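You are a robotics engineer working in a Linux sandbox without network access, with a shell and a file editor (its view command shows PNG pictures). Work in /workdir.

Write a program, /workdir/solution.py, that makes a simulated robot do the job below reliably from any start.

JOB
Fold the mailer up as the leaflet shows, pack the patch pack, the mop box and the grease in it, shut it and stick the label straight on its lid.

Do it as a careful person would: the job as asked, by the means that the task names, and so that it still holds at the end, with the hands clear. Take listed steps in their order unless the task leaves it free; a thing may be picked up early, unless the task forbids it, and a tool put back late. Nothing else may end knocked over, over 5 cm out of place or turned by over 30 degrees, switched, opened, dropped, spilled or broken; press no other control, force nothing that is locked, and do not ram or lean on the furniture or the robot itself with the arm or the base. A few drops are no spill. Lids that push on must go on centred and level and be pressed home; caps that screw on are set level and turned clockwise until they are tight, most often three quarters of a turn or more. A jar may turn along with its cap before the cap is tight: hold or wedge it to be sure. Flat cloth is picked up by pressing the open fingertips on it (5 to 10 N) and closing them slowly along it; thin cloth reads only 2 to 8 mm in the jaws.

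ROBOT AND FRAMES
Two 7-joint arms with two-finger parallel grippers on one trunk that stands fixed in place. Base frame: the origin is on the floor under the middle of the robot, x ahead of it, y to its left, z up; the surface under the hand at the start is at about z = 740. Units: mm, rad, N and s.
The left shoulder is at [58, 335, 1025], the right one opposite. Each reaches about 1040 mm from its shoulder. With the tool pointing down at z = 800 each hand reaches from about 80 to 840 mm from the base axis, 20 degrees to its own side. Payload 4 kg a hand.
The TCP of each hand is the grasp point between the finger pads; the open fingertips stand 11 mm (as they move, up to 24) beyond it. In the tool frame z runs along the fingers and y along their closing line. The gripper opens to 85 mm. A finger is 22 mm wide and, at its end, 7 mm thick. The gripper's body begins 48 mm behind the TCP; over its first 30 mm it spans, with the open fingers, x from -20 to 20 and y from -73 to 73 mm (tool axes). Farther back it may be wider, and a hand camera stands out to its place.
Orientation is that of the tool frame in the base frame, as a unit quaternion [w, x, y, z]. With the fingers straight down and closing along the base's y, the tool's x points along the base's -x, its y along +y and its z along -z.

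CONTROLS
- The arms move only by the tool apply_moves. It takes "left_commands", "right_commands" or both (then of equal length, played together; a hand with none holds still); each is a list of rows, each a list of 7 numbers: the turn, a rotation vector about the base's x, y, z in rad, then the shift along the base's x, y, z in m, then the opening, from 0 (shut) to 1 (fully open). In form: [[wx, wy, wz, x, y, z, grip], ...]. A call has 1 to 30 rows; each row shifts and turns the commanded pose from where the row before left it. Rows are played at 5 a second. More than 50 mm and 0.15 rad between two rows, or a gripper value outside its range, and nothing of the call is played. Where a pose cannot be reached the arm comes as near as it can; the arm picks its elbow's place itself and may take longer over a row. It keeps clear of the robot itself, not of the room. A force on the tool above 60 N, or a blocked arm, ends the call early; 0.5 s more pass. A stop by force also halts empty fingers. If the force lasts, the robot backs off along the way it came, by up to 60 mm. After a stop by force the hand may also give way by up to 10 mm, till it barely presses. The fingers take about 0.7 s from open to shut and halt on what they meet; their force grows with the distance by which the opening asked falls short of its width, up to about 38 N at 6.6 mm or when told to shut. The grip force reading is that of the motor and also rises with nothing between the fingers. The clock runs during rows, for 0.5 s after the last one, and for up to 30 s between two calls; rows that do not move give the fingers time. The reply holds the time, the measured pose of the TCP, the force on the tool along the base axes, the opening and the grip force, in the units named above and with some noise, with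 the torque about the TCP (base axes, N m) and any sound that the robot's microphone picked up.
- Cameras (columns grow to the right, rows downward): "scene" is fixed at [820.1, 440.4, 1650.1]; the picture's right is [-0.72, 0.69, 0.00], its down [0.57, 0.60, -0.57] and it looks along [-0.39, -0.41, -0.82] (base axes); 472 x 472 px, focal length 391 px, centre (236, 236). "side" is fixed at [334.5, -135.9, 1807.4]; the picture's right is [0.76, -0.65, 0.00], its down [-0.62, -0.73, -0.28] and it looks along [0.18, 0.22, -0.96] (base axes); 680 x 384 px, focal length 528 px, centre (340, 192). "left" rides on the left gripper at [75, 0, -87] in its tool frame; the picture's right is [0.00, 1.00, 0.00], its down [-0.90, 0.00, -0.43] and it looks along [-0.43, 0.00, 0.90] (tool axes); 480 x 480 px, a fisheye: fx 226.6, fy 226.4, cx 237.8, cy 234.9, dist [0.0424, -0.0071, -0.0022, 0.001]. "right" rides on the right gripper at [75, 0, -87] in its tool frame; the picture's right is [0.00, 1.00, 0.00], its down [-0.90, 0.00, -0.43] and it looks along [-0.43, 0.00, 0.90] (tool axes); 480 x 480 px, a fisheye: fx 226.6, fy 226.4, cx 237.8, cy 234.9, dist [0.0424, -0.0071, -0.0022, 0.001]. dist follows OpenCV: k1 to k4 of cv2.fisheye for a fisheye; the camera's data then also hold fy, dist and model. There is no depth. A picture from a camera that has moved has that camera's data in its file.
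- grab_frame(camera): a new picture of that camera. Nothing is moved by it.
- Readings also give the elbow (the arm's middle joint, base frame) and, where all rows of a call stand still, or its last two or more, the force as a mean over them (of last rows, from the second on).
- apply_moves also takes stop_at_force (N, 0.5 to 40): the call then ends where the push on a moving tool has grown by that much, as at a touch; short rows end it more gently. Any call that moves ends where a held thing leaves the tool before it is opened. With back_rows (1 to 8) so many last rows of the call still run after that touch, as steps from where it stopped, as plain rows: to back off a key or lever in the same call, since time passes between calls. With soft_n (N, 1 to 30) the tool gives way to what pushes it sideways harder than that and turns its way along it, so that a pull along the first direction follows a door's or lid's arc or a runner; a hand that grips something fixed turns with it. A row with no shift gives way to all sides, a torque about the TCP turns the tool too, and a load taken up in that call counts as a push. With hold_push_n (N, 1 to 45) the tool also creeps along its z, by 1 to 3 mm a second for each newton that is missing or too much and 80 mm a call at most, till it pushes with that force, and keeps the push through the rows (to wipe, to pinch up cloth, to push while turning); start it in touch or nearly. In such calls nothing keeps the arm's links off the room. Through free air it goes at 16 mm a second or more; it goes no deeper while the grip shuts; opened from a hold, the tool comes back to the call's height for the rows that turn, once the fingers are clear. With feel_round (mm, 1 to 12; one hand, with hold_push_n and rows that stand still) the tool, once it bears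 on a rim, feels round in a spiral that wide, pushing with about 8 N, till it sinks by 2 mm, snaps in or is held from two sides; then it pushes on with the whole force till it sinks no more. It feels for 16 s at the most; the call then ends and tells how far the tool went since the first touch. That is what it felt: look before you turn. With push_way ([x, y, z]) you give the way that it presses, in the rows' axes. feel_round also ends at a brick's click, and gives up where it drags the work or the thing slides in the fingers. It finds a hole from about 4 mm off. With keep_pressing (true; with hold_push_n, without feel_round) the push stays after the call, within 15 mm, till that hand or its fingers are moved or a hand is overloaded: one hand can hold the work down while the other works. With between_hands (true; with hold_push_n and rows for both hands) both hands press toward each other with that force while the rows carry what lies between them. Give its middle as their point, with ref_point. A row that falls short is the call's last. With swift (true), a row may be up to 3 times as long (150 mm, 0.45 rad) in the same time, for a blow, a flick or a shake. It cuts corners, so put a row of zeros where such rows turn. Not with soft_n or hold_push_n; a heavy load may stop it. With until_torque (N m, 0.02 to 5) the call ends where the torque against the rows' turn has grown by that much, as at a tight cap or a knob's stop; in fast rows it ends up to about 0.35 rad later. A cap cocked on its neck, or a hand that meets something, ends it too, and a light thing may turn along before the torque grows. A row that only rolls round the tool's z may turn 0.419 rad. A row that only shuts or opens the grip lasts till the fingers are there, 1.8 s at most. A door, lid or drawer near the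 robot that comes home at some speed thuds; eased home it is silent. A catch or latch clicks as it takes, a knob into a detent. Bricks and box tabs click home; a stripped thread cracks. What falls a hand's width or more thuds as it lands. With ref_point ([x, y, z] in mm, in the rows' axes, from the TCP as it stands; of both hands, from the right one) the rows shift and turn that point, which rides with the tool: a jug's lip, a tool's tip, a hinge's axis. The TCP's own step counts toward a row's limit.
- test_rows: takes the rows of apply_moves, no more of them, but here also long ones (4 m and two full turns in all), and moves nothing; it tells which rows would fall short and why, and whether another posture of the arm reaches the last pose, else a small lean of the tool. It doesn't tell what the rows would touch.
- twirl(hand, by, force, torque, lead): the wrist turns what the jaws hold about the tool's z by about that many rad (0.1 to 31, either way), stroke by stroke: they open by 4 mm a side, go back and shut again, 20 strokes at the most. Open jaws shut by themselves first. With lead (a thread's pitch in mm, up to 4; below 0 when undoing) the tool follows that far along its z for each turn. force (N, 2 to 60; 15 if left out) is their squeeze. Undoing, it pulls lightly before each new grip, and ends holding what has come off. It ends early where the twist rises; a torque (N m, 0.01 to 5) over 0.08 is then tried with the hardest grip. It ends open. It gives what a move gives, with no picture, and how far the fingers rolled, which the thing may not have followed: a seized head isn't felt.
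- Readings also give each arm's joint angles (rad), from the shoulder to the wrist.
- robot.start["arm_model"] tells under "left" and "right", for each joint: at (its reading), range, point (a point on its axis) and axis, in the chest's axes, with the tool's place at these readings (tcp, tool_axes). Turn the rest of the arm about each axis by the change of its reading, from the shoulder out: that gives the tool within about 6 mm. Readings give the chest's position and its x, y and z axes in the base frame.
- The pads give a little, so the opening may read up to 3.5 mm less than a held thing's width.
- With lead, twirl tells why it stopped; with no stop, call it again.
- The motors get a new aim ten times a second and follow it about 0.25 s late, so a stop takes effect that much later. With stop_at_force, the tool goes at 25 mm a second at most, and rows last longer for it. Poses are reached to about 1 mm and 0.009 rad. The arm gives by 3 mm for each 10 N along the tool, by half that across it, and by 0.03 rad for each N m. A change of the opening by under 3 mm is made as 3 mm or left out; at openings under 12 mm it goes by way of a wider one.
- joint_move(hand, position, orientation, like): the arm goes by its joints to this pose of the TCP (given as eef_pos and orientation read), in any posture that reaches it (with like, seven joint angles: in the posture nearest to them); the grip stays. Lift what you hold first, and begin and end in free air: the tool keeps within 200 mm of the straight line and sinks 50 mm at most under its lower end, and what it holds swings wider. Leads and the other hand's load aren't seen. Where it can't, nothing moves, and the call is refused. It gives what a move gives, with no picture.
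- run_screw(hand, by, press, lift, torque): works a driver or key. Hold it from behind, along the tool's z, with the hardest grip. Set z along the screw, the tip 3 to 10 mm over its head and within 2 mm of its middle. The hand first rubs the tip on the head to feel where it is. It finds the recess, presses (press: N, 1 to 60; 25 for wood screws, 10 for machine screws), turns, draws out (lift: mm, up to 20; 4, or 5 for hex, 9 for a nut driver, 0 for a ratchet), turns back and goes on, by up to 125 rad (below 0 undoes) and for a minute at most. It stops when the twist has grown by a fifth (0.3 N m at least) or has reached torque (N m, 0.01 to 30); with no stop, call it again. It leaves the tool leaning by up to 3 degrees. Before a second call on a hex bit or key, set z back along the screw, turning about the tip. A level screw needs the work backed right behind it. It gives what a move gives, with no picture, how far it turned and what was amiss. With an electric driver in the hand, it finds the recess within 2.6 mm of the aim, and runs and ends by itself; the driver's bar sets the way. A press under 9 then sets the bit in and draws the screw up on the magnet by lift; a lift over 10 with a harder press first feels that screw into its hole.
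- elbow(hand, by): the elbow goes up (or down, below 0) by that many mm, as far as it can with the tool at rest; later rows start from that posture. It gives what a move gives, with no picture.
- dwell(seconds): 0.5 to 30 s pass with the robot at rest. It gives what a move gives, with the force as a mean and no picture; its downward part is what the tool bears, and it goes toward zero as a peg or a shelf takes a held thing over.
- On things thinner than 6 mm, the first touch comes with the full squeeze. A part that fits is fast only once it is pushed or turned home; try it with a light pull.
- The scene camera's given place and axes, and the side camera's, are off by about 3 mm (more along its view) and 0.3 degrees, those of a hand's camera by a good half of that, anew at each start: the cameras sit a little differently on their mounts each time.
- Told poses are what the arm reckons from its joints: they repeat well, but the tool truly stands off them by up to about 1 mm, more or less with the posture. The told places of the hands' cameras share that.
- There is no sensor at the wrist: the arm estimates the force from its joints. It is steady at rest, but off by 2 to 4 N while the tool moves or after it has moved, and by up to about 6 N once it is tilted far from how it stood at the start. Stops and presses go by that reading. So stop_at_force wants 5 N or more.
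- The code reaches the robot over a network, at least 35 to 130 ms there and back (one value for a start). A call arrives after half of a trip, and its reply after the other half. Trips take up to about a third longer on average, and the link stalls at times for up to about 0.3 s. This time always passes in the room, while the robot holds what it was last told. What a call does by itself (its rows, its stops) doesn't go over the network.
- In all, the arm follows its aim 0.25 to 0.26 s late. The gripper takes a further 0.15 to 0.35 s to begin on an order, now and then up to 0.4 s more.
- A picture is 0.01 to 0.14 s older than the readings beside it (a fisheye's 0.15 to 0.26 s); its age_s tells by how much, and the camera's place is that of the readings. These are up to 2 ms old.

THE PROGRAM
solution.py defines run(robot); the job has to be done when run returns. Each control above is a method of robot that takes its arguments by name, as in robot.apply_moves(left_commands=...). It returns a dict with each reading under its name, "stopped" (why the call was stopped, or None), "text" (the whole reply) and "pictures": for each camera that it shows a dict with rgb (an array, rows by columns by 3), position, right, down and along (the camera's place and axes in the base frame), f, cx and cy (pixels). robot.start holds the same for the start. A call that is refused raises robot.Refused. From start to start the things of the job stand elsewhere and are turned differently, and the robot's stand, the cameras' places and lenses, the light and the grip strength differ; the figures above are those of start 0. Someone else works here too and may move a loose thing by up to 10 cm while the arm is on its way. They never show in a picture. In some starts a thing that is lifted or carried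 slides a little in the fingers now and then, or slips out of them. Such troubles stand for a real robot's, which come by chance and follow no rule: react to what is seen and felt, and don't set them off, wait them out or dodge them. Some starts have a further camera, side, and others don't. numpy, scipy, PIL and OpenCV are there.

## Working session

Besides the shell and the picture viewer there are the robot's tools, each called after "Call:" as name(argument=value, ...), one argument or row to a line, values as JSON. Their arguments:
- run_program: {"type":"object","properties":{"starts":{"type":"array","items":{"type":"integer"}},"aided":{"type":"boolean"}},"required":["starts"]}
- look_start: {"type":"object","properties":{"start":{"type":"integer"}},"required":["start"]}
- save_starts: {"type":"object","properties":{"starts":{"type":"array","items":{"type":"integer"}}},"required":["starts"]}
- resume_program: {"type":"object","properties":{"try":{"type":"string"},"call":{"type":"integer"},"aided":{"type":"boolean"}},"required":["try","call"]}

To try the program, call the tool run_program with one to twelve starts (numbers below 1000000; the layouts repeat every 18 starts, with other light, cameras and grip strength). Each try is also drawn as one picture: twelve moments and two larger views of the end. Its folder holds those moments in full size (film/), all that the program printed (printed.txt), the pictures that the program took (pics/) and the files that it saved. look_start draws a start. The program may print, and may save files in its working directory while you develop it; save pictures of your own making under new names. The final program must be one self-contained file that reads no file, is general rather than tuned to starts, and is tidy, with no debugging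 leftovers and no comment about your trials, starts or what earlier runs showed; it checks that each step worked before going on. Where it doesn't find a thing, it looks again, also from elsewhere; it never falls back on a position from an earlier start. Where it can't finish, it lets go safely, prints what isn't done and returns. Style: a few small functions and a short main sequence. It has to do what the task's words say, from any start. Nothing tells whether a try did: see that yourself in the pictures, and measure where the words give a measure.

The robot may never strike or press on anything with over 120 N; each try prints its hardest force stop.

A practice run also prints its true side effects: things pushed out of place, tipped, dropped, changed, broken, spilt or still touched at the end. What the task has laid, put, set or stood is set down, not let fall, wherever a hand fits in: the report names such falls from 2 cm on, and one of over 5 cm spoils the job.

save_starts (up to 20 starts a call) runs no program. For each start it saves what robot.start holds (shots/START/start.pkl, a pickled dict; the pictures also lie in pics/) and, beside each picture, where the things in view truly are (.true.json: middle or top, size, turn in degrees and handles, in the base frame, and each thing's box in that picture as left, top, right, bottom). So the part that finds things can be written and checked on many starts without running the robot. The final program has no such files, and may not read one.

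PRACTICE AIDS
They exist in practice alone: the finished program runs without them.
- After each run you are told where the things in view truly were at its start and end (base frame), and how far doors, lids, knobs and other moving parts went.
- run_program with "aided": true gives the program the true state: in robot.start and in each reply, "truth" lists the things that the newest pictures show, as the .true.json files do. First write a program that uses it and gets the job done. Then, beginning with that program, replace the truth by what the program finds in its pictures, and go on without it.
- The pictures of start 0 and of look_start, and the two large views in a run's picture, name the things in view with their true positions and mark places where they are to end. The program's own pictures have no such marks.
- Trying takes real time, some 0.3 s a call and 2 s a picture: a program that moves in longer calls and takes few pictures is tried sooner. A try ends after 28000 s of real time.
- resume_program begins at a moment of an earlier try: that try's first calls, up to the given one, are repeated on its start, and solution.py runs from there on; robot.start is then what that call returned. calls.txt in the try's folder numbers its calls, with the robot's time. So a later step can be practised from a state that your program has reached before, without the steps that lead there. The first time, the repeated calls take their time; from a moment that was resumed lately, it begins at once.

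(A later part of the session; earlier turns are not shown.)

```bash
cd /workdir; cat runs/005*/printed.txt | cut -c1-1500
```

```text
zero 4.9 [559.4, 259.5, 800.0] [-0.002, -0.002, 1.0, 0.001] [-1.6, -1.4, -1.4] 0.0 None
zero 5.6 [559.4, 259.5, 799.9] [-0.002, -0.002, 1.0, 0.001] [-1.8, -1.3, -1.4] 0.0 None
zero 6.4 [559.4, 259.5, 799.9] [-0.002, -0.002, 1.0, 0.001] [-1.6, -1.2, -1.6] 0.0 None
touch 8.8 [559.8, 258.8, 763.9] [-0.002, -0.002, 1.0, 0.002] [-2.0, -0.9, 0.1] 0.0 stopped in row 9 (left hand): the force on the tool changed by as much as was asked; the commanded pose now lies on the row's line, as far along as the tool got
time: 8.8
left_eef_pos: [559.8, 258.8, 763.9]
left_orientation: [-0.002, -0.002, 1.0, 0.002]
left_force: [-2.0, -0.9, 0.1]
left_wrist_torque: [0.21, -0.1, 0.03]
left_opening: 0.0
left_grasp_force: 18.0
left_joint angles: [-0.136, 0.873, -0.459, 1.623, 0.511, 0.771, 2.581]
left_elbow: [376.9, 379.0, 1297.2]
right_eef_pos: [429.5, -399.7, 1052.4]
right_orientation: [0.002, -0.001, 1.0, -0.003]
right_force: [0.2, -0.2, 0.1]
right_wrist_torque: [0.18, 0.14, 0.09]
right_opening: 85.3
right_grasp_force: 0.1
right_joint angles: [-0.939, 0.293, -0.981, 1.632, 0.253, 1.346, 3.065]
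right_elbow: [122.0, -429.1, 1429.0]
left joints allow a turn about the tool's z of: [0.873, -6.283]
the right upper arm leant on something, up to 15 N
chest position: [-0.1, 0.3, 1024.9]
chest axes: [[1.0, 0.0, 0.0], [0.0, 1.0, -0.0002], [0.0, 0.0002, 1.0]]
stopped in row 9 (left hand): the force on the tool changed by as much as was asked; the commanded pose now lies on the row's line, as far along as the tool got
zero 10.0 [559.7, 259.0, 763.9] [-0.002, -0.002, 1.0, 0.002] [-1.4, -1.1, -0.7] 0.0 None
zero 11.2 [559.8, 259.0, 763.9] [-0.002, -0.002, 1.0, 0.001] [-1.2, -0.8, -0.7] 0.0 None
down 11.9 [559.9, 258.9, 763.8] [-0.001, -0.002, 1.0, 0.001] [-2.5, -1.2, 3.0] 0.0 None
zero 13.1 [559.9, 258.9, 763.8] [-0.001, -0.002, 1.0, 0.001] [-2.4, -1.0, 2.8] 0.0 None
down 13.8 [559.9, 258.9, 763.8] [-0.001, -0.002, 1.0, 0.002] [-3.8, -0.9, 6.9] 0.0 None
zero 15.0 [559.9, 258.9, 763.8] [-0.001, -0.002, 1.0, 0.002] [-3.9, -0.8, 6.9] 0.0 None
down 15.8 [559.8, 258.9, 763.8] [-0.001, -0.002, 1.0, 0.002] [-5.2, -0.7, 10.9] 0.0 None
zero 16.9 [559.9, 258.9, 763.8] [-0.001, -0.002, 1.0, 0.002] [-5.3, -0.5, 10.6] 0.0 None
up 17.7 [560.0, 259.2, 777.9] [-0.001, -0.002, 1.0, 0.002] [-1.5, -0.9, -2.2] 0.0 None
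zero 18.8 [559.9, 259.1, 777.7] [-0.002, -0.002, 1.0, 0.001] [-1.5, -1.1, -2.1] 0.0 None
x1 19.6 [561.0, 258.8, 777.7] [-0.002, -0.002, 1.0, 0.001] [-1.8, -0.6, -1.4] 0.0 None
x1 20.4 [561.8, 258.9, 777.6] [-0.002, -0.002, 1.0, 0.001] [-2.4, -0.7, -1.6] 0.0 None
x1 21.1 [562.7, 258.7, 777.9] [-0.002, -0.002, 1.0, 0.001] [-2.0, -1.1, -1.3] 0.0 None
x1 21.9 [563.7, 258.7, 777.5] [-0.002, -0.002, 1.0, 0.001] [-1.7, -1.5, -0.8] 0.0 None
x-40 22.7 [523.5, 259.0, 778.1] [0.0, -0.002, 1.0, 0.002] [-1.0, -0.7, 0.3] 0.0 None
zero 23.4 [523.7, 258.7, 777.9] [-0.002, -0.002, 1.0, 0.001] [-1.0, -1.0, 0.3] 0.0 None
zero 24.2 [523.7, 258.7, 777.8] [-0.002, -0.002, 1.0, 0.001] [-0.9, -0.7, 0.1] 0.0 None
x+40 25.6 [563.9, 258.6, 777.8] [-0.002, -0.002, 1.0, 0.001] [-1.2, -1.1, -1.8] 0.0 None
zero 26.3 [563.6, 259.1, 777.7] [-0.002, -0.002, 1.0, 0.001] [-1.2, -1.0, -1.7] 0.0 None
zero 27.1 [563.7, 259.1, 777.8] [-0.002, -0.002, 1.0, 0.001] [-1.2, -1.0, -1.4] 0.0 None
open 28.8 [563.3, 259.2, 777.4] [-0.002, -0.002, 1.0, 0.001] [-1.0, -1.1, -1.6] 85.3 None
touch 30.9 [564.2, 259.4, 750.8] [-0.002, -0.002, 1.0, 0.0] [-1.3, -1.6, 0.0] 85.3 stopped in row 7 (left hand): the force on the tool changed by as much as was asked; the commanded pose now lies on the row's line, as far along as the tool got
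zero 32.0 [564.4, 259.5, 750.8] [-0.002, -0.002, 1.0, 0.0] [-0.8, -1.7, -0.6] 85.3 None
down 32.8 [564.4, 259.5, 750.7] [-0.001, -0.002, 1.0, 0.0] [-1.5, -0.5, 2.8] 85.3 None
zero 34.0 [564.4, 259.5, 750.7] [-0.001, -0.002, 1.0, 0.0] [-1.8, -0.5, 2.7] 85.3 None
down 34.8 [564.4, 259.4, 750.7] [0.0, -0.002, 1.0, 0.0] [-2.9, -0.2, 6.6] 85.5 None
zero 36.0 [564.4, 259.4, 750.7] [0.0, -0.002, 1.0, 0.0] [-2.6, -0.3, 6.7] 85.5 None
down 36.7 [564.4, 259.4, 750.6] [0.0, -0.002, 1.0, 0.0] [-4.3, 0.2, 10.5] 85.5 None
zero 37.9 [564.4, 259.4, 750.6] [0.0, -0.002, 1.0, 0.0] [-4.3, 0.1, 10.8] 85.5 None
up 38.7 [563.0, 259.1, 783.9] [-0.002, -0.002, 1.0, 0.001] [0.7, -1.1, -0.3] 85.3 None
touch 42.4 [514.6, 11.0, 766.6] [0.002, 0.0, 1.0, 0.001] [-1.6, -0.7, 0.7] 0.0 stopped in row 7 (left hand): the force on the tool changed by as much as was asked; the commanded pose now lies on the row's line, as far along as the tool got
zero 43.5 [514.7, 11.0, 766.6] [0.002, 0.0, 1.0, 0.001] [-1.3, -0.4, -0.2] 0.0 None
down 44.3 [514.8, 10.6, 766.5] [0.003, 0.0, 1.0, 0.001] [-1.8, 0.6, 3.5] 0.0 None
zero 45.5 [514.8, 10.6, 766.5] [0.003, 0.0, 1.0, 0.001] [-1.5, 0.8, 3.4] 0.0 None
down 46.2 [514.8, 10.6, 766.5] [0.002, 0.0, 1.0, 0.001] [-3.3, 1.0, 6.9] 0.0 None
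zero 47.4 [514.8, 10.6, 766.5] [0.002, 0.0, 1.0, 0.001] [-3.1, 1.1, 7.0] 0.0 None
drag 48.9 [495.9, 10.2, 766.7] [0.004, 0.0, 1.0, 0.0] [1.7, -0.5, 5.8] 0.0 None
zero 50.0 [495.9, 10.2, 766.6] [0.004, 0.0, 1.0, -0.001] [2.1, -1.0, 5.1] 0.0 None
[{'name': 'mailer', 'centre': [503.0, 10.0, 741.0], 'size': [196.0, 113.0, 3.0], 'yaw': -86.0, 'tilt': 0, 'foot_top_z': [740.0, 743.0]}]
up 51.0 [494.2, 11.2, 802.4] [0.003, 0.0, 1.0, 0.001] [0.5, -0.9, -0.5] 0.0 None
{'stopped': None, 'text': 'left hand would fall short: row 1, 2 (row 1: joint 4 at its end (1 is at the shoulder); short by 30.0 mm and 0.0 rad; no clear posture reaches the last pose from here)', 'left hand would fall short': 'row 1, 2 (row 1: joint 4 at its end (1 is at the shoulder); short by 30.0 mm and 0.0 rad; no clear posture reaches the last pose from here)', 'truth': [{'name': 'mailer', 'centre': [503.0, 11.0, 741.0], 'size': [196.0, 113.0, 3.0], 'yaw': -86.0, 'tilt': 0, 'foot_top_z': [740.0, 743.0]}, {'name': 'patch pack', 'centre': [447.0, 342.0, 749.0], 'size': [85.0, 50.0, 18.0], 'yaw': -74.0, 'tilt': 0, 'foot_top_z': [740.0, 758.0]}, {'name': 'mailer inside', 'top': [507.0, 11.0, 743.0], 'size': [152.0, 86.0], 'yaw': -86.0}, {'name': 'mop box', 'centre': [643.0, 298.0, 748.0], 'size': [90.0, 40.0, 17.0], 'yaw': 56.0, 'tilt': 0, 'foot_top_z': [740.0, 757.0]}, {'name': 'grease', 'centre': [442.0, -358.0, 750.0], 'size': [85.0, 28.0, 20.0], 'yaw': 132.0, 'tilt': 0, 'foot_top_z': [740.0, 760.0]}, {'name': 'label', 'centre': [603.0, -298.0, 816.0], 'size': [90.0, 60.0, 0.0], 'yaw': -112.0, 'tilt': 0, 'foot_top_z': [815.0, 816.0]}, {'name': 'mailer front wall', 'centre': [418.0, 5.0, 742.0], 'moves': 'turns', 'axis': [-0.06, 1.0, 0.0], 'pivot': [447.0, 7.0, 741.0], 'now': 0.0, 'shut_open': [90.0, 0.0]}, {'name':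 'mailer back wall', 'centre': [589.0, 16.0, 742.0], 'moves': 'turns', 'axis': [0.06, -1.0, 0.0], 'pivot': [560.0, 14.0, 741.0], 'now': 0.0, 'shut_open': [90.0
```

```bash
cd /workdir; mkdir -p src; cat > src/a_motion.py <<'E'
import numpy as np
import cv2
from scipy.spatial.transform import Rotation

HANDS = ("left", "right")
X, Y, Z = np.eye(3)


def unit(v):
    v = np.asarray(v, float)
    return v / np.linalg.norm(v)


def turn(axis, degrees):
    return Rotation.from_rotvec(unit(axis) * np.radians(degrees)).as_matrix()


def axes(fingers, camera):
    """Tool axes with the fingers along one direction and the camera toward another."""
    z = unit(fingers)
    x = unit(np.asarray(camera, float) - z * np.dot(camera, z))
    return np.column_stack([x, np.cross(z, x), z])


def reach(gap):
    """How far the fingertips stand beyond the TCP at this opening."""
    return np.sqrt(57.5 ** 2 - (gap / 2 - 5.6) ** 2) - 33.2


class Pose:
    """A hand's place: the point between its fingertips, its axes and its opening."""

    def __init__(self, tip, R, gap=0.0):
        self.tip, self.R, self.gap = np.array(tip, float), np.array(R, float), float(gap)

    @property
    def tcp(self):
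        return self.tip - self.R[:, 2] * reach(self.gap)

    def shifted(self, by, gap=None):
        return Pose(self.tip + by, self.R, self.gap if gap is None else gap)

    def toward(self, other, share):
        spin = Rotation.from_matrix(other.R @ self.R.T).as_rotvec()
        return Pose(self.tip + share * (other.tip - self.tip),
                    Rotation.from_rotvec(share * spin).as_matrix() @ self.R,
                    self.gap + share * (other.gap - self.gap))


def angle_between(a, b):
    return np.linalg.norm(Rotation.from_matrix(a @ b.T).as_rotvec())


class Arms:
    """Plays paths of poses and keeps track of what each hand was last told."""

    def __init__(self, robot):
        self.robot, self.reading = robot, robot.start
        self.aim = {hand: self.measured(hand) for hand in HANDS}

    def measured(self, hand):
        w, x, y, z = self.reading[hand + "_orientation"]
        R = Rotation.from_quat([x, y, z, w]).as_matrix()
        gap = float(np.clip(self.reading[hand + "_opening"], 0, 85))
        return Pose(self.reading[hand + "_eef_pos"] + R[:, 2] * reach(gap), R, gap)

    def force(self, hand):
        return np.array(self.reading[hand + "_force"])

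    def steps(self, paths, speed, spin):
        """Cuts the hands' paths, leg by leg together, into rows of one fifth of a second."""
        last = {hand: self.aim[hand] for hand in paths}
        rows = []
        for leg in range(max(map(len, paths.values()))):
            goal = {hand: path[min(leg, len(path) - 1)] for hand, path in paths.items()}
            count = max(max(np.linalg.norm(goal[h].tip - last[h].tip) / (speed / 5),
                            np.linalg.norm(goal[h].tcp - last[h].tcp) / 45,
                            angle_between(goal[h].R, last[h].R) / min(0.145, spin / 5),
                            abs(goal[h].gap - last[h].gap) / 22) for h in paths)
            count = max(1, int(np.ceil(count - 1e-6)))
            rows += [{h: last[h].toward(goal[h], (i + 1) / count) for h in paths} for i in range(count)]
            last = goal
        return rows

    def move(self, paths, speed=200.0, spin=0.72, **options):
        """Moves along {hand: pose or list of poses}; returns why it stopped early, or None."""
        paths = {hand: [path] if isinstance(path, Pose) else list(path) for hand, path in paths.items()}
        rows = self.steps(paths, speed, spin)
        for first in range(0, len(rows), 30):
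            part = rows[first:first + 30]
            commands = {}
            for hand in paths:
                chain = [self.aim[hand]] + [row[hand] for row in part]
                commands[hand + "_commands"] = [
                    [*Rotation.from_matrix(b.R @ a.R.T).as_rotvec().tolist(),
                     *((b.tcp - a.tcp) / 1000).tolist(), float(np.clip(b.gap / 85, 0, 1))]
                    for a, b in zip(chain, chain[1:])]
            self.reading = self.robot.apply_moves(**commands, **options)
            stopped = self.reading["stopped"]
            for hand in paths:
                if stopped:
                    self.aim[hand] = self.nearest([self.aim[hand]] + [row[hand] for row in part], hand)
                else:
                    self.aim[hand] = part[-1][hand]
            if stopped:
                return stopped
        return None

    def nearest(self, chain, hand):
        """The pose on an interrupted path at which the hand came to rest."""
        now = self.measured(hand)
        fine = [a.toward(b, s) for a, b in zip(chain, chain[1:]) for s in np.linspace(0, 1, 41)]
        return min(fine, key=lambda p: np.linalg.norm(p.tcp - now.tcp) + 60 * angle_between(p.R, now.R))

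    def touch(self, hand, by, force=6.0):
        """Moves by at most this much until the hand meets something; tells whether it did."""
        return self.move({hand: self.aim[hand].shifted(by)}, speed=25, stop_at_force=force) is not None

    def wait(self, seconds=0.5):
        self.reading = self.robot.dwell(seconds=seconds)

    def look(self, camera):
        return self.robot.grab_frame(camera=camera)["pictures"][camera]


class Frame:
    """The mailer's frame: u to its right, v toward its lid, w up from the table."""

    def __init__(self, x, y, z, yaw):
        self.origin, self.yaw = np.array([x, y, z], float), float(yaw)
        self.R = turn(Z, yaw)

    def point(self, p):
        return self.origin + np.asarray(p, float) @ self.R.T

    def local(self, p):
        return (np.asarray(p, float) - self.origin) @ self.R

    def pose(self, tip, R, gap=0.0):
        return Pose(self.point(tip), self.R @ R, gap)
E
cat > src/dev.py <<'E'

# ---- development aids
import pickle, os, re
np.set_printoptions(precision=1,suppress=True,linewidth=200)
SHORT={'mailer front wall':'F','mailer back wall':'B','mailer lid':'lid','mailer tuck flap':'tuck'}
for s,c in(('left','l'),('right','r')):
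    for n,k in(('front ear','FE'),('back ear','BE'),('outer wall','O'),('wall top','T'),('inner wall','I'),('lid wing','W')): SHORT[f'mailer {s} {n}']=c+k
class Spy:
    def __init__(s,robot,n0=0): s._r=robot; s.n=n0; s.start=robot.start; s.Refused=robot.Refused; s.truth={}; s.note(robot.start); s.seen={}; s.log=[]
    def note(s,r):
        s.seen={t['name']:t for t in r.get('truth',[])}; s.truth.update(s.seen)
    def __getattr__(s,name):
        f=getattr(s._r,name)
        def call(**kw):
            r=f(**kw); s.n+=1; s.note(r)
            if 'left_eef_pos' in r: s.log.append((s.n,name,{k:v for k,v in r.items() if k not in('pictures','text')}))
            for line in r['text'].split('\n'):
                if not re.match(r'(time|left_|right_|chest |taken|(left|right) joints allow)',line) and name!='test_rows': print(f'   [{s.n}] {line[:170]}')
            return r
        return call
def state(A,tag,cam=None,M=None):
    S=A.robot
    if cam: 
        for c in cam.split(): S.grab_frame(camera=c)
    t=S.seen; m=t.get('mailer')
    s=f'[{S.n}] {tag}: '
    if m: s+=f"M{m['centre']} {m['yaw']} t{m['tilt']} | "
    s+=' '.join(f"{SHORT[n]}={t[n]['now']:.0f}" for n in SHORT if n in t)
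    for h in HANDS:
        p=A.measured(h); d=p.tip-A.aim[h].tip
        if M is not None: s+=f' | {h[0]} {M.local(p.tip)} d{d@M.R} f{A.force(h)@M.R} g{p.gap:.1f}'
    print(s)
def true_frame(S):
    m=S.truth['mailer']; return Frame(m['centre'][0],m['centre'][1],740,m['yaw'])
E
cat > mk.sh <<'E'
#!/bin/bash
cd /workdir; cat src/a_*.py src/dev.py "$1" > solution.py; python3 -m py_compile solution.py
E
chmod +x mk.sh
cat > tmp/e1.py <<'E'
def run(robot):
    S=Spy(robot); A=Arms(S); M=true_frame(S)
    print(os.getcwd(), os.path.exists('/workdir/mk.sh'))
    D=axes(-Z,-Y)
    A.move({'right':M.pose([0,0,60],turn(Y,15)@D),'left':M.pose([-232,0,60],D)})
    A.move({'right':M.pose([0,0,10],turn(Y,15)@D),'left':M.pose([-232,0,8],D)})
    A.touch('right',-20*Z); A.touch('left',-20*Z)
    state(A,'touch','left',M)
    A.move({'right':A.aim['right'].shifted(-8*Z),'left':A.aim['left'].shifted(0.3*Z)})
    state(A,'press',None,M)
    A.touch('left',M.R@[12,0,0])
    state(A,'edge',None,M)
    p0=M.local(A.aim['left'].tip); 
    for a in (0,4,8,12,16,20,25,30):
        r=122
        A.move({'left':M.pose(p0+[2.0+r*(1-np.cos(np.radians(a))),0,r*np.sin(np.radians(a))],D)},speed=30)
        state(A,f'lift {a}','left',M)
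    A.move({'left':A.aim['left'].shifted(M.R@[-30,0,0])})
    state(A,'rel','left',M)
E
./mk.sh tmp/e1.py
```

```text
(no output)
```

Call:
run_program(
  starts=[2],
  aided=true,
)

```text
start 2: the program ran to its end; ended at 17 s after 25 calls; force stops 0; side effects: order box is still touched; picture: runs/006_start2/film.png
truly, at the start (base frame, mm): mailer middle [513.0, 11.0, 741.0], turned -86.0 degrees; patch pack middle [447.0, 342.0, 749.0], turned -74.0 degrees; mailer inside top [517.0, 12.0, 743.0], turned -86.0 degrees; mop box middle [643.0, 298.0, 748.0], turned 56.0 degrees; grease middle [442.0, -358.0, 750.0], turned 132.0 degrees; label middle [603.0, -298.0, 816.0], turned -112.0 degrees; mailer left wall top middle [503.0, 171.0, 742.0], turned to -0.0 degrees (shut 90.0, open 0.0); mailer left outer wall middle [505.0, 139.0, 741.0], turned to 0.0 degrees (shut 90.0, open 0.0); mailer left inner wall middle [501.0, 203.0, 742.0], turned to -0.0 degrees (shut 90.0, open 0.0); mailer left back ear middle [589.0, 136.0, 742.0], turned to 0.0 degrees (shut 90.0, open 0.0); mailer left front ear middle [421.0, 126.0, 741.0], turned to -0.0 degrees (shut 90.0, open 0.0); mailer right inner wall middle [525.0, -180.0, 741.0], turned to 0.0 degrees (shut 90.0, open 0.0); mailer right wall top middle [523.0, -148.0, 741.0], turned to 0.0 degrees (shut 90.0, open 0.0); mailer right outer wall middle [521.0, -116.0, 741.0], turned to -0.0 degrees (shut 90.0, open 0.0); mailer right front ear middle [436.0, -113.0, 741.0], turned to -0.0 degrees (shut 90.0, open 0.0); mailer left lid wing middle [676.0, 130.0, 742.0], turned to 0.0 degrees (shut 90.0, open 0.0)
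truly, at the end (base frame, mm): mailer middle [513.0, 9.0, 741.0], turned -86.0 degrees; patch pack middle [447.0, 342.0, 749.0], turned -74.0 degrees; mailer inside top [517.0, 9.0, 743.0], turned -86.0 degrees; mop box middle [643.0, 298.0, 748.0], turned 56.0 degrees; grease middle [442.0, -358.0, 750.0], turned 132.0 degrees; label middle [603.0, -298.0, 816.0], turned -112.0 degrees; mailer front wall middle [428.0, 4.0, 742.0], turned to 0.0 degrees (shut 90.0, open 0.0); mailer back wall middle [599.0, 15.0, 741.0], turned to 0.0 degrees (shut 90.0, open 0.0); mailer left inner wall middle [501.0, 200.0, 744.0], turned to 1.1 degrees (shut 90.0, open 0.0); mailer left wall top middle [503.0, 169.0, 742.0], turned to 1.3 degrees (shut 90.0, open 0.0); mailer right outer wall middle [521.0, -118.0, 741.0], turned to 0.0 degrees (shut 90.0, open 0.0); mailer left outer wall middle [505.0, 136.0, 742.0], turned to 0.4 degrees (shut 90.0, open 0.0); mailer right front ear middle [437.0, -116.0, 742.0], turned to 0.0 degrees (shut 90.0, open 0.0); mailer right back ear middle [605.0, -105.0, 742.0], turned to 0.0 degrees (shut 90.0, open 0.0); mailer left front ear middle [421.0, 123.0, 742.0], turned to 0.0 degrees (shut 90.0, open 0.0); mailer left back ear middle [589.0, 134.0, 742.0], turned to 0.0 degrees (shut 90.0, open 0.0)
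truly, parts that move: mailer left wall top turns from 90 (shut) to 0 (open) degrees: -0 at the start, -0 to 1.3 on the way, 1.3 at the end; mailer left outer wall turns from 90 (shut) to 0 (open) degrees: 0 at the start, 0 to 2.8 on the way, 0.4 at the end; mailer left inner wall turns from 90 (shut) to 0 (open) degrees: -0 at the start, -0 to 1.1 on the way, 1.1 at the end; mailer left back ear turns from 90 (shut) to 0 (open) degrees: 0 at the start, 0 to 0 on the way, 0 at the end; mailer left front ear turns from 90 (shut) to 0 (open) degrees: -0 at the start, -0 to -0 on the way, 0 at the end; mailer right inner wall turns from 90 (shut) to 0 (open) degrees: 0 at the start, 0 to 0 on the way, 0 at the end; mailer right wall top turns from 90 (shut) to 0 (open) degrees: 0 at the start, 0 to 0 on the way, 0 at the end; mailer right outer wall turns from 90 (shut) to 0 (open) degrees: -0 at the start, -0 to -0 on the way, 0 at the end
[-0.6 -0.3  2.9] d[-0.6 -0.3  7. ] f[ 1.9 -4.3 13.5] g0.0
   [7] stopped in row 3 (left hand): the force on the tool changed by as much as was asked; the commanded pose now lies on the row's line, as far along as the tool got
[7] edge: M[513.0, 10.0, 741.0] -86.0 t0 | F=0 B=-0 lFE=0 lBE=0 lO=0 lT=0 lI=-0 rFE=0 rBE=0 rO=0 | l [-224.9   -0.7    0.3] d[ 0.  -0.7  0.2] f[-0.2 -0.5 -1.5] g0.0 | r [-0.2  0.1  3.6] d[-0.2  0.1  7.7] f[ 0.6 -1.1  2.8] g0.0
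[9] lift 0: M[513.0, 10.0, 741.0] -86.0 t0 | F=0 B=-0 lFE=0 lBE=0 lO=0 lT=0 lI=-0 rFE=0 rBE=0 rO=0 | l [-224.6   -0.7    0.2] d[-1.7 -0.7  0.1] f[-2.4 -1.4 -1.1] g0.0 | r [-0.3  0.   3.7] d[-0.3  0.   7.8] f[ 0.6 -0.9  2.5] g0.0
[11] lift 4: M[513.0, 9.0, 741.0] -86.0 t0 | F=0 B=0 lFE=0 lBE=0 lO=3 lT=1 lI=1 rFE=0 rBE=0 rO=0 | l [-223.1   -0.5    8.7] d[-0.5 -0.5  0.1] f[-0.8 -1.3 -2.3] g0.0 | r [-0.5  0.   3.7] d[-0.5  0.   7.8] f[ 0.3 -0.8  2.7] g0.0
[13] lift 8: M[513.0, 9.0, 741.0] -86.0 t0 | F=0 B=0 lFE=0 lBE=0 lO=0 lT=1 lI=1 rFE=0 rBE=0 rO=0 | l [-222.1   -1.2   17.2] d[-0.4 -1.2  0.1] f[ 0.7 -1.2 -2.7] g0.0 | r [-0.5 -0.   3.6] d[-0.5 -0.   7.7] f[-0.1 -0.8  2.8] g0.0
[15] lift 12: M[513.0, 9.0, 741.0] -86.0 t0 | F=0 B=0 lFE=0 lBE=0 lO=0 lT=1 lI=1 rFE=0 rBE=0 rO=0 | l [-220.6   -1.1   25.3] d[-0.3 -1.1 -0.1] f[ 0.  -1.2 -2.5] g0.0 | r [-0.5 -0.   3.6] d[-0.5 -0.   7.7] f[-0.1 -0.7  2.5] g0.0
[17] lift 16: M[513.0, 9.0, 741.0] -86.0 t0 | F=0 B=0 lFE=0 lBE=0 lO=0 lT=1 lI=1 rFE=0 rBE=0 rO=0 | l [-218.2   -0.6   34. ] d[-0.1 -0.6  0.3] f[ 0.7  0.3 -2.5] g0.0 | r [-0.5 -0.   3.6] d[-0.5 -0.   7.7] f[-0.3 -0.7  2.6] g0.0
[19] lift 20: M[513.0, 9.0, 741.0] -86.0 t0 | F=0 B=0 lFE=0 lBE=0 lO=0 lT=1 lI=1 rFE=0 rBE=0 rO=0 | l [-216.4   -0.5   41.8] d[-0.8 -0.5 -0. ] f[ 0.3  0.5 -1.9] g0.0 | r [-0.5 -0.   3.6] d[-0.5 -0.   7.7] f[-0.3 -0.8  2.8] g0.0
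[21] lift 25: M[513.0, 9.0, 741.0] -86.0 t0 | F=0 B=0 lFE=0 lBE=0 lO=0 lT=1 lI=1 rFE=0 rBE=0 rO=0 | l [-212.7   -0.8   51.6] d[-1.2 -0.8 -0. ] f[ 1.6 -0.4 -0.6] g0.0 | r [-0.5 -0.   3.6] d[-0.5 -0.   7.7] f[-0.4 -0.8  2.7] g0.0
[23] lift 30: M[513.0, 9.0, 741.0] -86.0 t0 | F=0 B=0 lFE=0 lBE=0 lO=0 lT=1 lI=1 rFE=0 rBE=0 rO=0 | l [-206.7   -0.3   60.6] d[-0.2 -0.3 -0.5] f[ 1.  -0.5 -0.5] g0.0 | r [-0.5 -0.   3.6] d[-0.5 -0.   7.7] f[-0.3 -0.7  2.7] g0.0
[25] rel: M[513.0, 9.0, 741.0] -86.0 t0 | F=0 B=0 lFE=0 lBE=0 lO=0 lT=1 lI=1 rFE=0 rBE=0 rO=0 | l [-237.    -1.    60.7] d[-0.4 -1.  -0.4] f[ 1.8 -2.1 -1.5] g0.0 | r [-0.5  0.   3.6] d[-0.5  0.   7.7] f[-0.7 -0.8  2.8] g0.0
```

```bash
cd /workdir; cat $(ls -d runs/* | tail -1)/printed.txt
```

```text
/workdir/runs/006_start2 True
   [3] stopped in row 4 (right hand): the force on the tool changed by as much as was asked; the commanded pose now lies on the row's line, as far along as the tool got
   [4] stopped in row 3 (left hand): the force on the tool changed by as much as was asked; the commanded pose now lies on the row's line, as far along as the tool got
[5] touch: M[513.0, 11.0, 741.0] -86.0 t0 | F=0 B=0 lFE=0 lBE=0 lO=0 lT=-0 lI=-0 rFE=0 rBE=0 rO=0 | l [-231.5   -0.5   -0.2] d[ 0.5 -0.5  0. ] f[ 0.2 -0.9  0.3] g0.0 | r [-0.5 -0.2  4. ] d[-0.5 -0.2  0.1] f[-0.6 -1.   1.4] g0.0
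[6] press: M[513.0, 11.0, 741.0] -86.0 t0 | F=0 B=0 lFE=0 lBE=0 lO=0 lT=-0 lI=-0 rFE=0 rBE=0 rO=0 | l [-231.7   -0.4   -0.1] d[ 0.3 -0.4 -0.2] f[ 0.3 -0.4 -0.9] g0.0 | r [-0.6 -0.3  2.9] d[-0.6 -0.3  7. ] f[ 1.9 -4.3 13.5] g0.0
   [7] stopped in row 3 (left hand): the force on the tool changed by as much as was asked; the commanded pose now lies on the row's line, as far along as the tool got
[7] edge: M[513.0, 10.0, 741.0] -86.0 t0 | F=0 B=-0 lFE=0 lBE=0 lO=0 lT=0 lI=-0 rFE=0 rBE=0 rO=0 | l [-224.9   -0.7    0.3] d[ 0.  -0.7  0.2] f[-0.2 -0.5 -1.5] g0.0 | r [-0.2  0.1  3.6] d[-0.2  0.1  7.7] f[ 0.6 -1.1  2.8] g0.0
[9] lift 0: M[513.0, 10.0, 741.0] -86.0 t0 | F=0 B=-0 lFE=0 lBE=0 lO=0 lT=0 lI=-0 rFE=0 rBE=0 rO=0 | l [-224.6   -0.7    0.2] d[-1.7 -0.7  0.1] f[-2.4 -1.4 -1.1] g0.0 | r [-0.3  0.   3.7] d[-0.3  0.   7.8] f[ 0.6 -0.9  2.5] g0.0
[11] lift 4: M[513.0, 9.0, 741.0] -86.0 t0 | F=0 B=0 lFE=0 lBE=0 lO=3 lT=1 lI=1 rFE=0 rBE=0 rO=0 | l [-223.1   -0.5    8.7] d[-0.5 -0.5  0.1] f[-0.8 -1.3 -2.3] g0.0 | r [-0.5  0.   3.7] d[-0.5  0.   7.8] f[ 0.3 -0.8  2.7] g0.0
[13] lift 8: M[513.0, 9.0, 741.0] -86.0 t0 | F=0 B=0 lFE=0 lBE=0 lO=0 lT=1 lI=1 rFE=0 rBE=0 rO=0 | l [-222.1   -1.2   17.2] d[-0.4 -1.2  0.1] f[ 0.7 -1.2 -2.7] g0.0 | r [-0.5 -0.   3.6] d[-0.5 -0.   7.7] f[-0.1 -0.8  2.8] g0.0
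[15] lift 12: M[513.0, 9.0, 741.0] -86.0 t0 | F=0 B=0 lFE=0 lBE=0 lO=0 lT=1 lI=1 rFE=0 rBE=0 rO=0 | l [-220.6   -1.1   25.3] d[-0.3 -1.1 -0.1] f[ 0.  -1.2 -2.5] g0.0 | r [-0.5 -0.   3.6] d[-0.5 -0.   7.7] f[-0.1 -0.7  2.5] g0.0
[17] lift 16: M[513.0, 9.0, 741.0] -86.0 t0 | F=0 B=0 lFE=0 lBE=0 lO=0 lT=1 lI=1 rFE=0 rBE=0 rO=0 | l [-218.2   -0.6   34. ] d[-0.1 -0.6  0.3] f[ 0.7  0.3 -2.5] g0.0 | r [-0.5 -0.   3.6] d[-0.5 -0.   7.7] f[-0.3 -0.7  2.6] g0.0
[19] lift 20: M[513.0, 9.0, 741.0] -86.0 t0 | F=0 B=0 lFE=0 lBE=0 lO=0 lT=1 lI=1 rFE=0 rBE=0 rO=0 | l [-216.4   -0.5   41.8] d[-0.8 -0.5 -0. ] f[ 0.3  0.5 -1.9] g0.0 | r [-0.5 -0.   3.6] d[-0.5 -0.   7.7] f[-0.3 -0.8  2.8] g0.0
[21] lift 25: M[513.0, 9.0, 741.0] -86.0 t0 | F=0 B=0 lFE=0 lBE=0 lO=0 lT=1 lI=1 rFE=0 rBE=0 rO=0 | l [-212.7   -0.8   51.6] d[-1.2 -0.8 -0. ] f[ 1.6 -0.4 -0.6] g0.0 | r [-0.5 -0.   3.6] d[-0.5 -0.   7.7] f[-0.4 -0.8  2.7] g0.0
[23] lift 30: M[513.0, 9.0, 741.0] -86.0 t0 | F=0 B=0 lFE=0 lBE=0 lO=0 lT=1 lI=1 rFE=0 rBE=0 rO=0 | l [-206.7   -0.3   60.6] d[-0.2 -0.3 -0.5] f[ 1.  -0.5 -0.5] g0.0 | r [-0.5 -0.   3.6] d[-0.5 -0.   7.7] f[-0.3 -0.7  2.7] g0.0
[25] rel: M[513.0, 9.0, 741.0] -86.0 t0 | F=0 B=0 lFE=0 lBE=0 lO=0 lT=1 lI=1 rFE=0 rBE=0 rO=0 | l [-237.    -1.    60.7] d[-0.4 -1.  -0.4] f[ 1.8 -2.1 -1.5] g0.0 | r [-0.5  0.   3.6] d[-0.5  0.   7.7] f[-0.7 -0.8  2.8] g0.0
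```

```bash
cd /workdir; python3 - <<'E'
s=open('src/dev.py').read()
s=s.replace("print(f'   [{s.n}] {line[:170]}')","print(f'   [{s.n}] '+line.replace('the force on the tool changed by as much as was asked; the commanded pose now lies on the row\\'s line, as far along as the tool got','touch')[:170])")
s=s.replace("""for n in SHORT if n in t)""","""for n in SHORT if n in t and abs(t[n]['now'])>.5)""")
s=s.replace("""s+=f' | {h[0]} {M.local(p.tip)} d{d@M.R} f{A.force(h)@M.R} g{p.gap:.1f}'""","""s+=f' |{h[0]} {V(M.local(p.tip))} d{V(d@M.R)} f{V(A.force(h)@M.R,0)} g{p.gap:.0f}'""")
s=s.replace("""s+=f"M{m['centre']} {m['yaw']} t{m['tilt']} | \"""","""s+=f"M{V(m['centre'],0)} {m['yaw']:.0f} t{m['tilt']} | \"""")
s+='''def V(v,n=1): return '('+','.join(f'{x:.{n}f}' for x in v)+')'
'''
open('src/dev.py','w').write(s)
E
cat > tmp/e1.py <<'E'
def run(robot):
    S=Spy(robot); A=Arms(S); M=true_frame(S)
    D=axes(-Z,-Y)
    A.move({'right':M.pose([0,0,60],turn(Y,15)@D),'left':M.pose([-232,0,60],D)})
    A.move({'right':M.pose([0,0,10],turn(Y,15)@D),'left':M.pose([-232,0,8],D)})
    A.touch('right',-20*Z); A.touch('left',-20*Z)
    A.move({'right':A.aim['right'].shifted(-12*Z),'left':A.aim['left'].shifted(0.3*Z)})
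    state(A,'press',None,M)
    p0=M.local(A.aim['left'].tip); p0[0]=-223.2 
    for a in (0,4,8,12,16,20,25,30):
        r=122
        A.move({'left':M.pose(p0+[r*(1-np.cos(np.radians(a))),0,r*np.sin(np.radians(a))],D)},speed=30)
        state(A,f'lift {a}','left',M)
    A.move({'left':A.aim['left'].shifted(M.R@[-30,0,0])})
    state(A,'rel','left',M)
E
./mk.sh tmp/e1.py
```

```text
(no output)
```

Call:
run_program(
  starts=[2],
  aided=true,
)

```text
start 2: the program ran to its end; ended at 16 s after 23 calls; force stops 0; side effects: order box is still touched; picture: runs/007_start2/film.png
truly, at the start (base frame, mm): mailer middle [513.0, 11.0, 741.0], turned -86.0 degrees; patch pack middle [447.0, 342.0, 749.0], turned -74.0 degrees; mailer inside top [517.0, 12.0, 743.0], turned -86.0 degrees; mop box middle [643.0, 298.0, 748.0], turned 56.0 degrees; grease middle [442.0, -358.0, 750.0], turned 132.0 degrees; label middle [603.0, -298.0, 816.0], turned -112.0 degrees; mailer left wall top middle [503.0, 171.0, 742.0], turned to -0.0 degrees (shut 90.0, open 0.0); mailer left outer wall middle [505.0, 139.0, 741.0], turned to 0.0 degrees (shut 90.0, open 0.0); mailer left inner wall middle [501.0, 203.0, 742.0], turned to -0.0 degrees (shut 90.0, open 0.0); mailer left back ear middle [589.0, 136.0, 742.0], turned to 0.0 degrees (shut 90.0, open 0.0); mailer left front ear middle [421.0, 126.0, 741.0], turned to -0.0 degrees (shut 90.0, open 0.0); mailer right inner wall middle [525.0, -180.0, 741.0], turned to 0.0 degrees (shut 90.0, open 0.0); mailer right wall top middle [523.0, -148.0, 741.0], turned to 0.0 degrees (shut 90.0, open 0.0); mailer right outer wall middle [521.0, -116.0, 741.0], turned to -0.0 degrees (shut 90.0, open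 0.0); mailer right front ear middle [436.0, -113.0, 741.0], turned to -0.0 degrees (shut 90.0, open 0.0); mailer left lid wing middle [676.0, 130.0, 742.0], turned to 0.0 degrees (shut 90.0, open 0.0)
truly, at the end (base frame, mm): mailer middle [513.0, 11.0, 741.0], turned -86.0 degrees; patch pack middle [447.0, 342.0, 749.0], turned -74.0 degrees; mailer inside top [517.0, 12.0, 743.0], turned -86.0 degrees; mop box middle [643.0, 298.0, 748.0], turned 56.0 degrees; grease middle [442.0, -358.0, 750.0], turned 132.0 degrees; label middle [603.0, -298.0, 816.0], turned -112.0 degrees; mailer front wall middle [428.0, 6.0, 741.0], turned to 0.0 degrees (shut 90.0, open 0.0); mailer back wall middle [598.0, 17.0, 741.0], turned to 0.0 degrees (shut 90.0, open 0.0); mailer left inner wall middle [501.0, 203.0, 742.0], turned to -0.2 degrees (shut 90.0, open 0.0); mailer left wall top middle [503.0, 171.0, 742.0], turned to -0.1 degrees (shut 90.0, open 0.0); mailer right outer wall middle [521.0, -116.0, 741.0], turned to 0.0 degrees (shut 90.0, open 0.0); mailer left outer wall middle [505.0, 139.0, 742.0], turned to 0.3 degrees (shut 90.0, open 0.0); mailer right front ear middle [436.0, -113.0, 742.0], turned to 0.0 degrees (shut 90.0, open 0.0); mailer right back ear middle [604.0, -103.0, 741.0], turned to 0.0 degrees (shut 90.0, open 0.0); mailer left front ear middle [421.0, 126.0, 742.0], turned to 0.0 degrees (shut 90.0, open 0.0); mailer left back ear middle [589.0, 136.0, 741.0], turned to 0.0 degrees (shut 90.0, open 0.0)
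truly, parts that move: mailer left wall top turns from 90 (shut) to 0 (open) degrees: -0 at the start, -0.1 to 8.3 on the way, -0.1 at the end; mailer left outer wall turns from 90 (shut) to 0 (open) degrees: 0 at the start, 0 to 11.8 on the way, 0.3 at the end; mailer left inner wall turns from 90 (shut) to 0 (open) degrees: -0 at the start, -0.2 to 7.5 on the way, -0.2 at the end; mailer left back ear turns from 90 (shut) to 0 (open) degrees: 0 at the start, 0 to 0 on the way, 0 at the end; mailer left front ear turns from 90 (shut) to 0 (open) degrees: -0 at the start, -0 to -0 on the way, 0 at the end; mailer right inner wall turns from 90 (shut) to 0 (open) degrees: 0 at the start, 0 to 0 on the way, 0 at the end; mailer right wall top turns from 90 (shut) to 0 (open) degrees: 0 at the start, 0 to 0 on the way, 0 at the end; mailer right outer wall turns from 90 (shut) to 0 (open) degrees: -0 at the start, -0 to -0 on the way, 0 at the end
   [3] stopped in row 4 (right hand): touch
   [4] stopped in row 4 (left hand): touch
[5] press: M(513,11,741) -86 t0 |  |l (-232.3,-1.4,0.1) d(-0.3,-1.4,0.0) f(0,-1,-1) g0 |r (-0.3,-0.2,2.8) d(-0.3,-0.2,10.9) f(3,-6,20) g0
[7] lift 0: M(513,11,741) -86 t0 |  |l (-225.4,-0.7,0.1) d(-2.2,-0.7,0.0) f(-3,-1,-1) g0 |r (-0.3,-0.2,2.7) d(-0.3,-0.2,10.8) f(4,-6,20) g0
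[9] lift 4: M(513,11,741) -86 t0 | lO=2 lT=2 lI=2 |l (-225.0,-0.8,8.2) d(-2.1,-0.8,-0.4) f(-2,-1,-2) g0 |r (-0.4,-0.2,2.7) d(-0.4,-0.2,10.8) f(4,-6,20) g0
[11] lift 8: M(513,11,741) -86 t0 | lO=5 lT=4 lI=3 |l (-223.8,-1.0,16.4) d(-1.8,-1.0,-0.7) f(-2,-1,-1) g0 |r (-0.4,-0.1,2.7) d(-0.4,-0.1,10.8) f(4,-6,20) g0
[13] lift 12: M(513,11,741) -86 t0 | lO=7 lT=5 lI=5 |l (-222.1,-1.0,25.5) d(-1.5,-1.0,0.1) f(-2,-1,-2) g0 |r (-0.4,-0.1,2.7) d(-0.4,-0.1,10.8) f(4,-6,20) g0
[15] lift 16: M(513,11,741) -86 t0 | lO=9 lT=7 lI=6 |l (-219.6,-1.2,33.7) d(-1.1,-1.2,-0.0) f(-2,-2,-2) g0 |r (-0.4,-0.1,2.7) d(-0.4,-0.1,10.8) f(3,-6,20) g0
[17] lift 20: M(513,11,741) -86 t0 | lO=12 lT=8 lI=8 |l (-216.6,-1.1,41.6) d(-0.8,-1.1,-0.2) f(-1,-1,-2) g0 |r (-0.4,-0.1,2.7) d(-0.4,-0.1,10.8) f(3,-6,20) g0
[19] lift 25: M(513,11,741) -86 t0 |  |l (-212.1,-1.3,51.8) d(-0.3,-1.3,0.2) f(0,0,-2) g0 |r (-0.5,0.0,2.7) d(-0.5,0.0,10.8) f(3,-6,20) g0
[21] lift 30: M(513,11,741) -86 t0 |  |l (-207.3,-1.2,61.7) d(-0.4,-1.2,0.6) f(2,-0,-1) g0 |r (-0.5,0.0,2.7) d(-0.5,0.0,10.8) f(3,-6,20) g0
[23] rel: M(513,11,741) -86 t0 |  |l (-236.7,-1.4,60.7) d(0.1,-1.4,-0.4) f(1,-1,-0) g0 |r (-0.5,0.0,2.7) d(-0.5,0.0,10.8) f(4,-6,20) g0
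```

```bash
cd /workdir; cat > tmp/e1.py <<'E'
def run(robot):
    S=Spy(robot); A=Arms(S); M=true_frame(S)
    D=axes(-Z,-Y); RH=turn(Y,28)@D; L=turn(Y,-15)@D
    A.move({'right':M.pose([70,30,60],RH),'left':M.pose([-60,-135,60],D)})
    A.move({'right':M.pose([70,30,12],RH),'left':M.pose([-60,-135,8],D)})
    A.touch('right',-20*Z); A.touch('left',-20*Z)
    A.move({'right':A.aim['right'].shifted(-12*Z),'left':A.aim['left'].shifted(0.3*Z)})
    z0=M.local(A.aim['left'].tip)[2]
    def P(a,r,R=D,off=0):
        a=np.radians(a); e=np.array([-60,-56.5-r*np.cos(a)-off*np.sin(a),z0+r*np.sin(a)+(1.5 if off else 0)-off*np.cos(a)])
        return M.pose(e+R[:,0]*11,R)
    A.move({'left':[P(a,54) for a in (0,0,5,10,15,20,25,30,35,40,45)]},speed=40)
    state(A,'lift','left',M)
    def rel(t):
        p=A.aim['left']; q=M.local(p.tip)
        A.move({'left':[M.pose([-60,-145,q[2]],p.R if 0 else D)]},speed=80); state(A,'rel','left')
        A.wait(t); state(A,'rel later','left')
    K=turn(X,12)@D
    for top in (70,95,120,145):
        A.move({'left':[P(a,48,K,1.5) for a in np.arange(50,top+1,5)]},speed=80)
        state(A,f'fold {top}','left',M)
        A.move({'left':[P(a,48,K,1.5) for a in np.arange(top,25,-10)]},speed=80)
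        state(A,'rel','left'); A.wait(5); state(A,'later','left')
    A.move({'left':[P(a,48,K,1.5) for a in np.arange(50,146,5)]},speed=80); A.wait(10)
    A.move({'left':[P(a,48,K,1.5) for a in np.arange(145,25,-10)]},speed=80)
    state(A,'rel after hold','left'); A.wait(30); state(A,'later','left')
E
./mk.sh tmp/e1.py
```

```text
(no output)
```

Call:
run_program(
  starts=[2],
  aided=true,
)

```text
start 2: the program ran to its end; ended at 104 s after 37 calls; force stops 0; side effects: order box is still touched; picture: runs/008_start2/film.png
truly, at the start (base frame, mm): mailer middle [513.0, 11.0, 741.0], turned -86.0 degrees; patch pack middle [447.0, 342.0, 749.0], turned -74.0 degrees; mailer inside top [517.0, 12.0, 743.0], turned -86.0 degrees; mop box middle [643.0, 298.0, 748.0], turned 56.0 degrees; grease middle [442.0, -358.0, 750.0], turned 132.0 degrees; label middle [603.0, -298.0, 816.0], turned -112.0 degrees; mailer left wall top middle [503.0, 171.0, 742.0], turned to -0.0 degrees (shut 90.0, open 0.0); mailer left outer wall middle [505.0, 139.0, 741.0], turned to 0.0 degrees (shut 90.0, open 0.0); mailer left inner wall middle [501.0, 203.0, 742.0], turned to -0.0 degrees (shut 90.0, open 0.0); mailer left back ear middle [589.0, 136.0, 742.0], turned to 0.0 degrees (shut 90.0, open 0.0); mailer left front ear middle [421.0, 126.0, 741.0], turned to -0.0 degrees (shut 90.0, open 0.0); mailer right inner wall middle [525.0, -180.0, 741.0], turned to 0.0 degrees (shut 90.0, open 0.0); mailer right wall top middle [523.0, -148.0, 741.0], turned to 0.0 degrees (shut 90.0, open 0.0); mailer right outer wall middle [521.0, -116.0, 741.0], turned to -0.0 degrees (shut 90.0, open 0.0); mailer right front ear middle [436.0, -113.0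, 741.0], turned to -0.0 degrees (shut 90.0, open 0.0); mailer left lid wing middle [676.0, 130.0, 742.0], turned to 0.0 degrees (shut 90.0, open 0.0)
truly, at the end (base frame, mm): mailer middle [515.0, 12.0, 741.0], turned -87.0 degrees; patch pack middle [447.0, 342.0, 749.0], turned -74.0 degrees; mailer inside top [519.0, 13.0, 743.0], turned -87.0 degrees; mop box middle [643.0, 298.0, 748.0], turned 56.0 degrees; grease middle [442.0, -358.0, 750.0], turned 132.0 degrees; label middle [603.0, -298.0, 816.0], turned -112.0 degrees; mailer right outer wall middle [522.0, -115.0, 742.0], turned to 0.0 degrees (shut 90.0, open 0.0); mailer right back ear middle [606.0, -102.0, 742.0], turned to 0.1 degrees (shut 90.0, open 0.0); mailer front wall middle [430.0, 7.0, 742.0], turned to 1.0 degrees (shut 90.0, open 0.0); mailer left front ear middle [424.0, 127.0, 742.0], turned to -0.0 degrees (shut 90.0, open 0.0); mailer right wall top middle [524.0, -147.0, 742.0], turned to -0.0 degrees (shut 90.0, open 0.0); mailer back wall middle [600.0, 17.0, 741.0], turned to 0.0 degrees (shut 90.0, open 0.0); mailer right inner wall middle [526.0, -179.0, 742.0], turned to -0.0 degrees (shut 90.0, open 0.0); mailer right front ear middle [438.0, -112.0, 742.0], turned to 0.0 degrees (shut 90.0, open 0.0); mailer right lid wing middle [691.0, -86.0, 742.0], turned to 0.0 degrees (shut 90.0, open 0.0); mailer left outer wall middle [507.0, 140.0, 742.0], turned to 0.0 degrees (shut 90.0, open 0.0)
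truly, parts that move: mailer left wall top turns from 90 (shut) to 0 (open) degrees: -0 at the start, -0 to -0 on the way, -0 at the end; mailer left outer wall turns from 90 (shut) to 0 (open) degrees: 0 at the start, 0 to 0.1 on the way, 0 at the end; mailer left inner wall turns from 90 (shut) to 0 (open) degrees: -0 at the start, -0 to -0 on the way, -0 at the end; mailer left back ear turns from 90 (shut) to 0 (open) degrees: 0 at the start, 0 to 0 on the way, 0 at the end; mailer left front ear turns from 90 (shut) to 0 (open) degrees: -0 at the start, -0 to -0 on the way, -0 at the end; mailer right inner wall turns from 90 (shut) to 0 (open) degrees: 0 at the start, 0 to 0 on the way, -0 at the end; mailer right wall top turns from 90 (shut) to 0 (open) degrees: 0 at the start, 0 to 0 on the way, -0 at the end; mailer right outer wall turns from 90 (shut) to 0 (open) degrees: -0 at the start, -0 to -0 on the way, 0 at the end
   [3] stopped in row 4 (right hand): touch
   [4] stopped in row 4 (left hand): touch
[7] lift: M(514,12,741) -87 t0 | F=1 |l (-60.2,-105.9,38.8) d(-0.2,-0.2,0.4) f(-0,-1,-1) g0 |r (69.9,31.7,3.2) d(-0.1,1.7,10.6) f(2,-4,20) g0
[9] fold 70: M(514,12,741) -87 t0 | F=1 |l (-60.0,-85.5,43.9) d(0.0,-0.4,-0.1) f(1,-2,-2) g0 |r (69.9,31.8,3.2) d(-0.1,1.8,10.6) f(2,-4,20) g0
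[11] rel: M(514,12,741) -87 t0 | F=1
[13] later: M(514,12,741) -87 t0 | F=1
[15] fold 95: M(514,12,741) -87 t0 | F=1 |l (-59.9,-64.7,48.1) d(0.1,-0.1,0.7) f(2,-1,-1) g0 |r (69.7,32.0,3.2) d(-0.3,2.0,10.6) f(2,-4,20) g0
[17] rel: M(514,12,741) -87 t0 | F=1
[19] later: M(514,12,741) -87 t0 | F=1
[21] fold 120: M(514,12,741) -87 t0 | F=1 |l (-60.6,-45.5,41.3) d(-0.6,-0.9,-0.4) f(1,-1,-0) g0 |r (69.7,32.2,3.2) d(-0.3,2.2,10.6) f(2,-3,20) g0
[23] rel: M(514,12,741) -87 t0 | F=1
[25] later: M(514,12,741) -87 t0 | F=1
[27] fold 145: M(514,12,741) -87 t0 | F=1 |l (-60.6,-29.7,28.4) d(-0.6,-0.9,0.2) f(-0,-2,-1) g0 |r (69.5,32.3,3.3) d(-0.5,2.3,10.6) f(2,-3,20) g0
[29] rel: M(514,12,741) -87 t0 | F=1
[31] later: M(515,12,741) -87 t0 | F=1
[35] rel after hold: M(515,12,741) -87 t0 | F=1
[37] later: M(515,12,741) -87 t0 | F=1
```

```bash
cd /workdir; cat > tmp/e1.py <<'E'
def run(robot):
    S=Spy(robot); A=Arms(S); M=true_frame(S)
    D=axes(-Z,-Y); RH=turn(Y,35)@D; L=turn(Y,-25)@D
    A.move({'right':M.pose([20,40,60],RH),'left':M.pose([-30,-135,60],L)})
    A.move({'right':M.pose([20,40,14],RH),'left':M.pose([-30,-135,12],L)})
    A.touch('right',-20*Z); A.touch('left',-20*Z)
    A.move({'right':A.aim['right'].shifted(-16*Z),'left':A.aim['left'].shifted(0.3*Z)})
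    state(A,'start','left',M)
    z0=M.local(A.aim['left'].tip)[2]
    def P(a,r,R=L,off=0):
        a=np.radians(a); e=np.array([-30,-56.5-r*np.cos(a)-off*np.sin(a),z0+r*np.sin(a)+(1.5 if off else 0)-off*np.cos(a)])
        return M.pose(e+R[:,0]*11,R)
    for a in (0,3,6,10,15,20,25,30,35,40,45):
        A.move({'left':P(a,50)},speed=40)
        state(A,f'lift {a}',None,M)
E
./mk.sh tmp/e1.py
```

```text
(no output)
```

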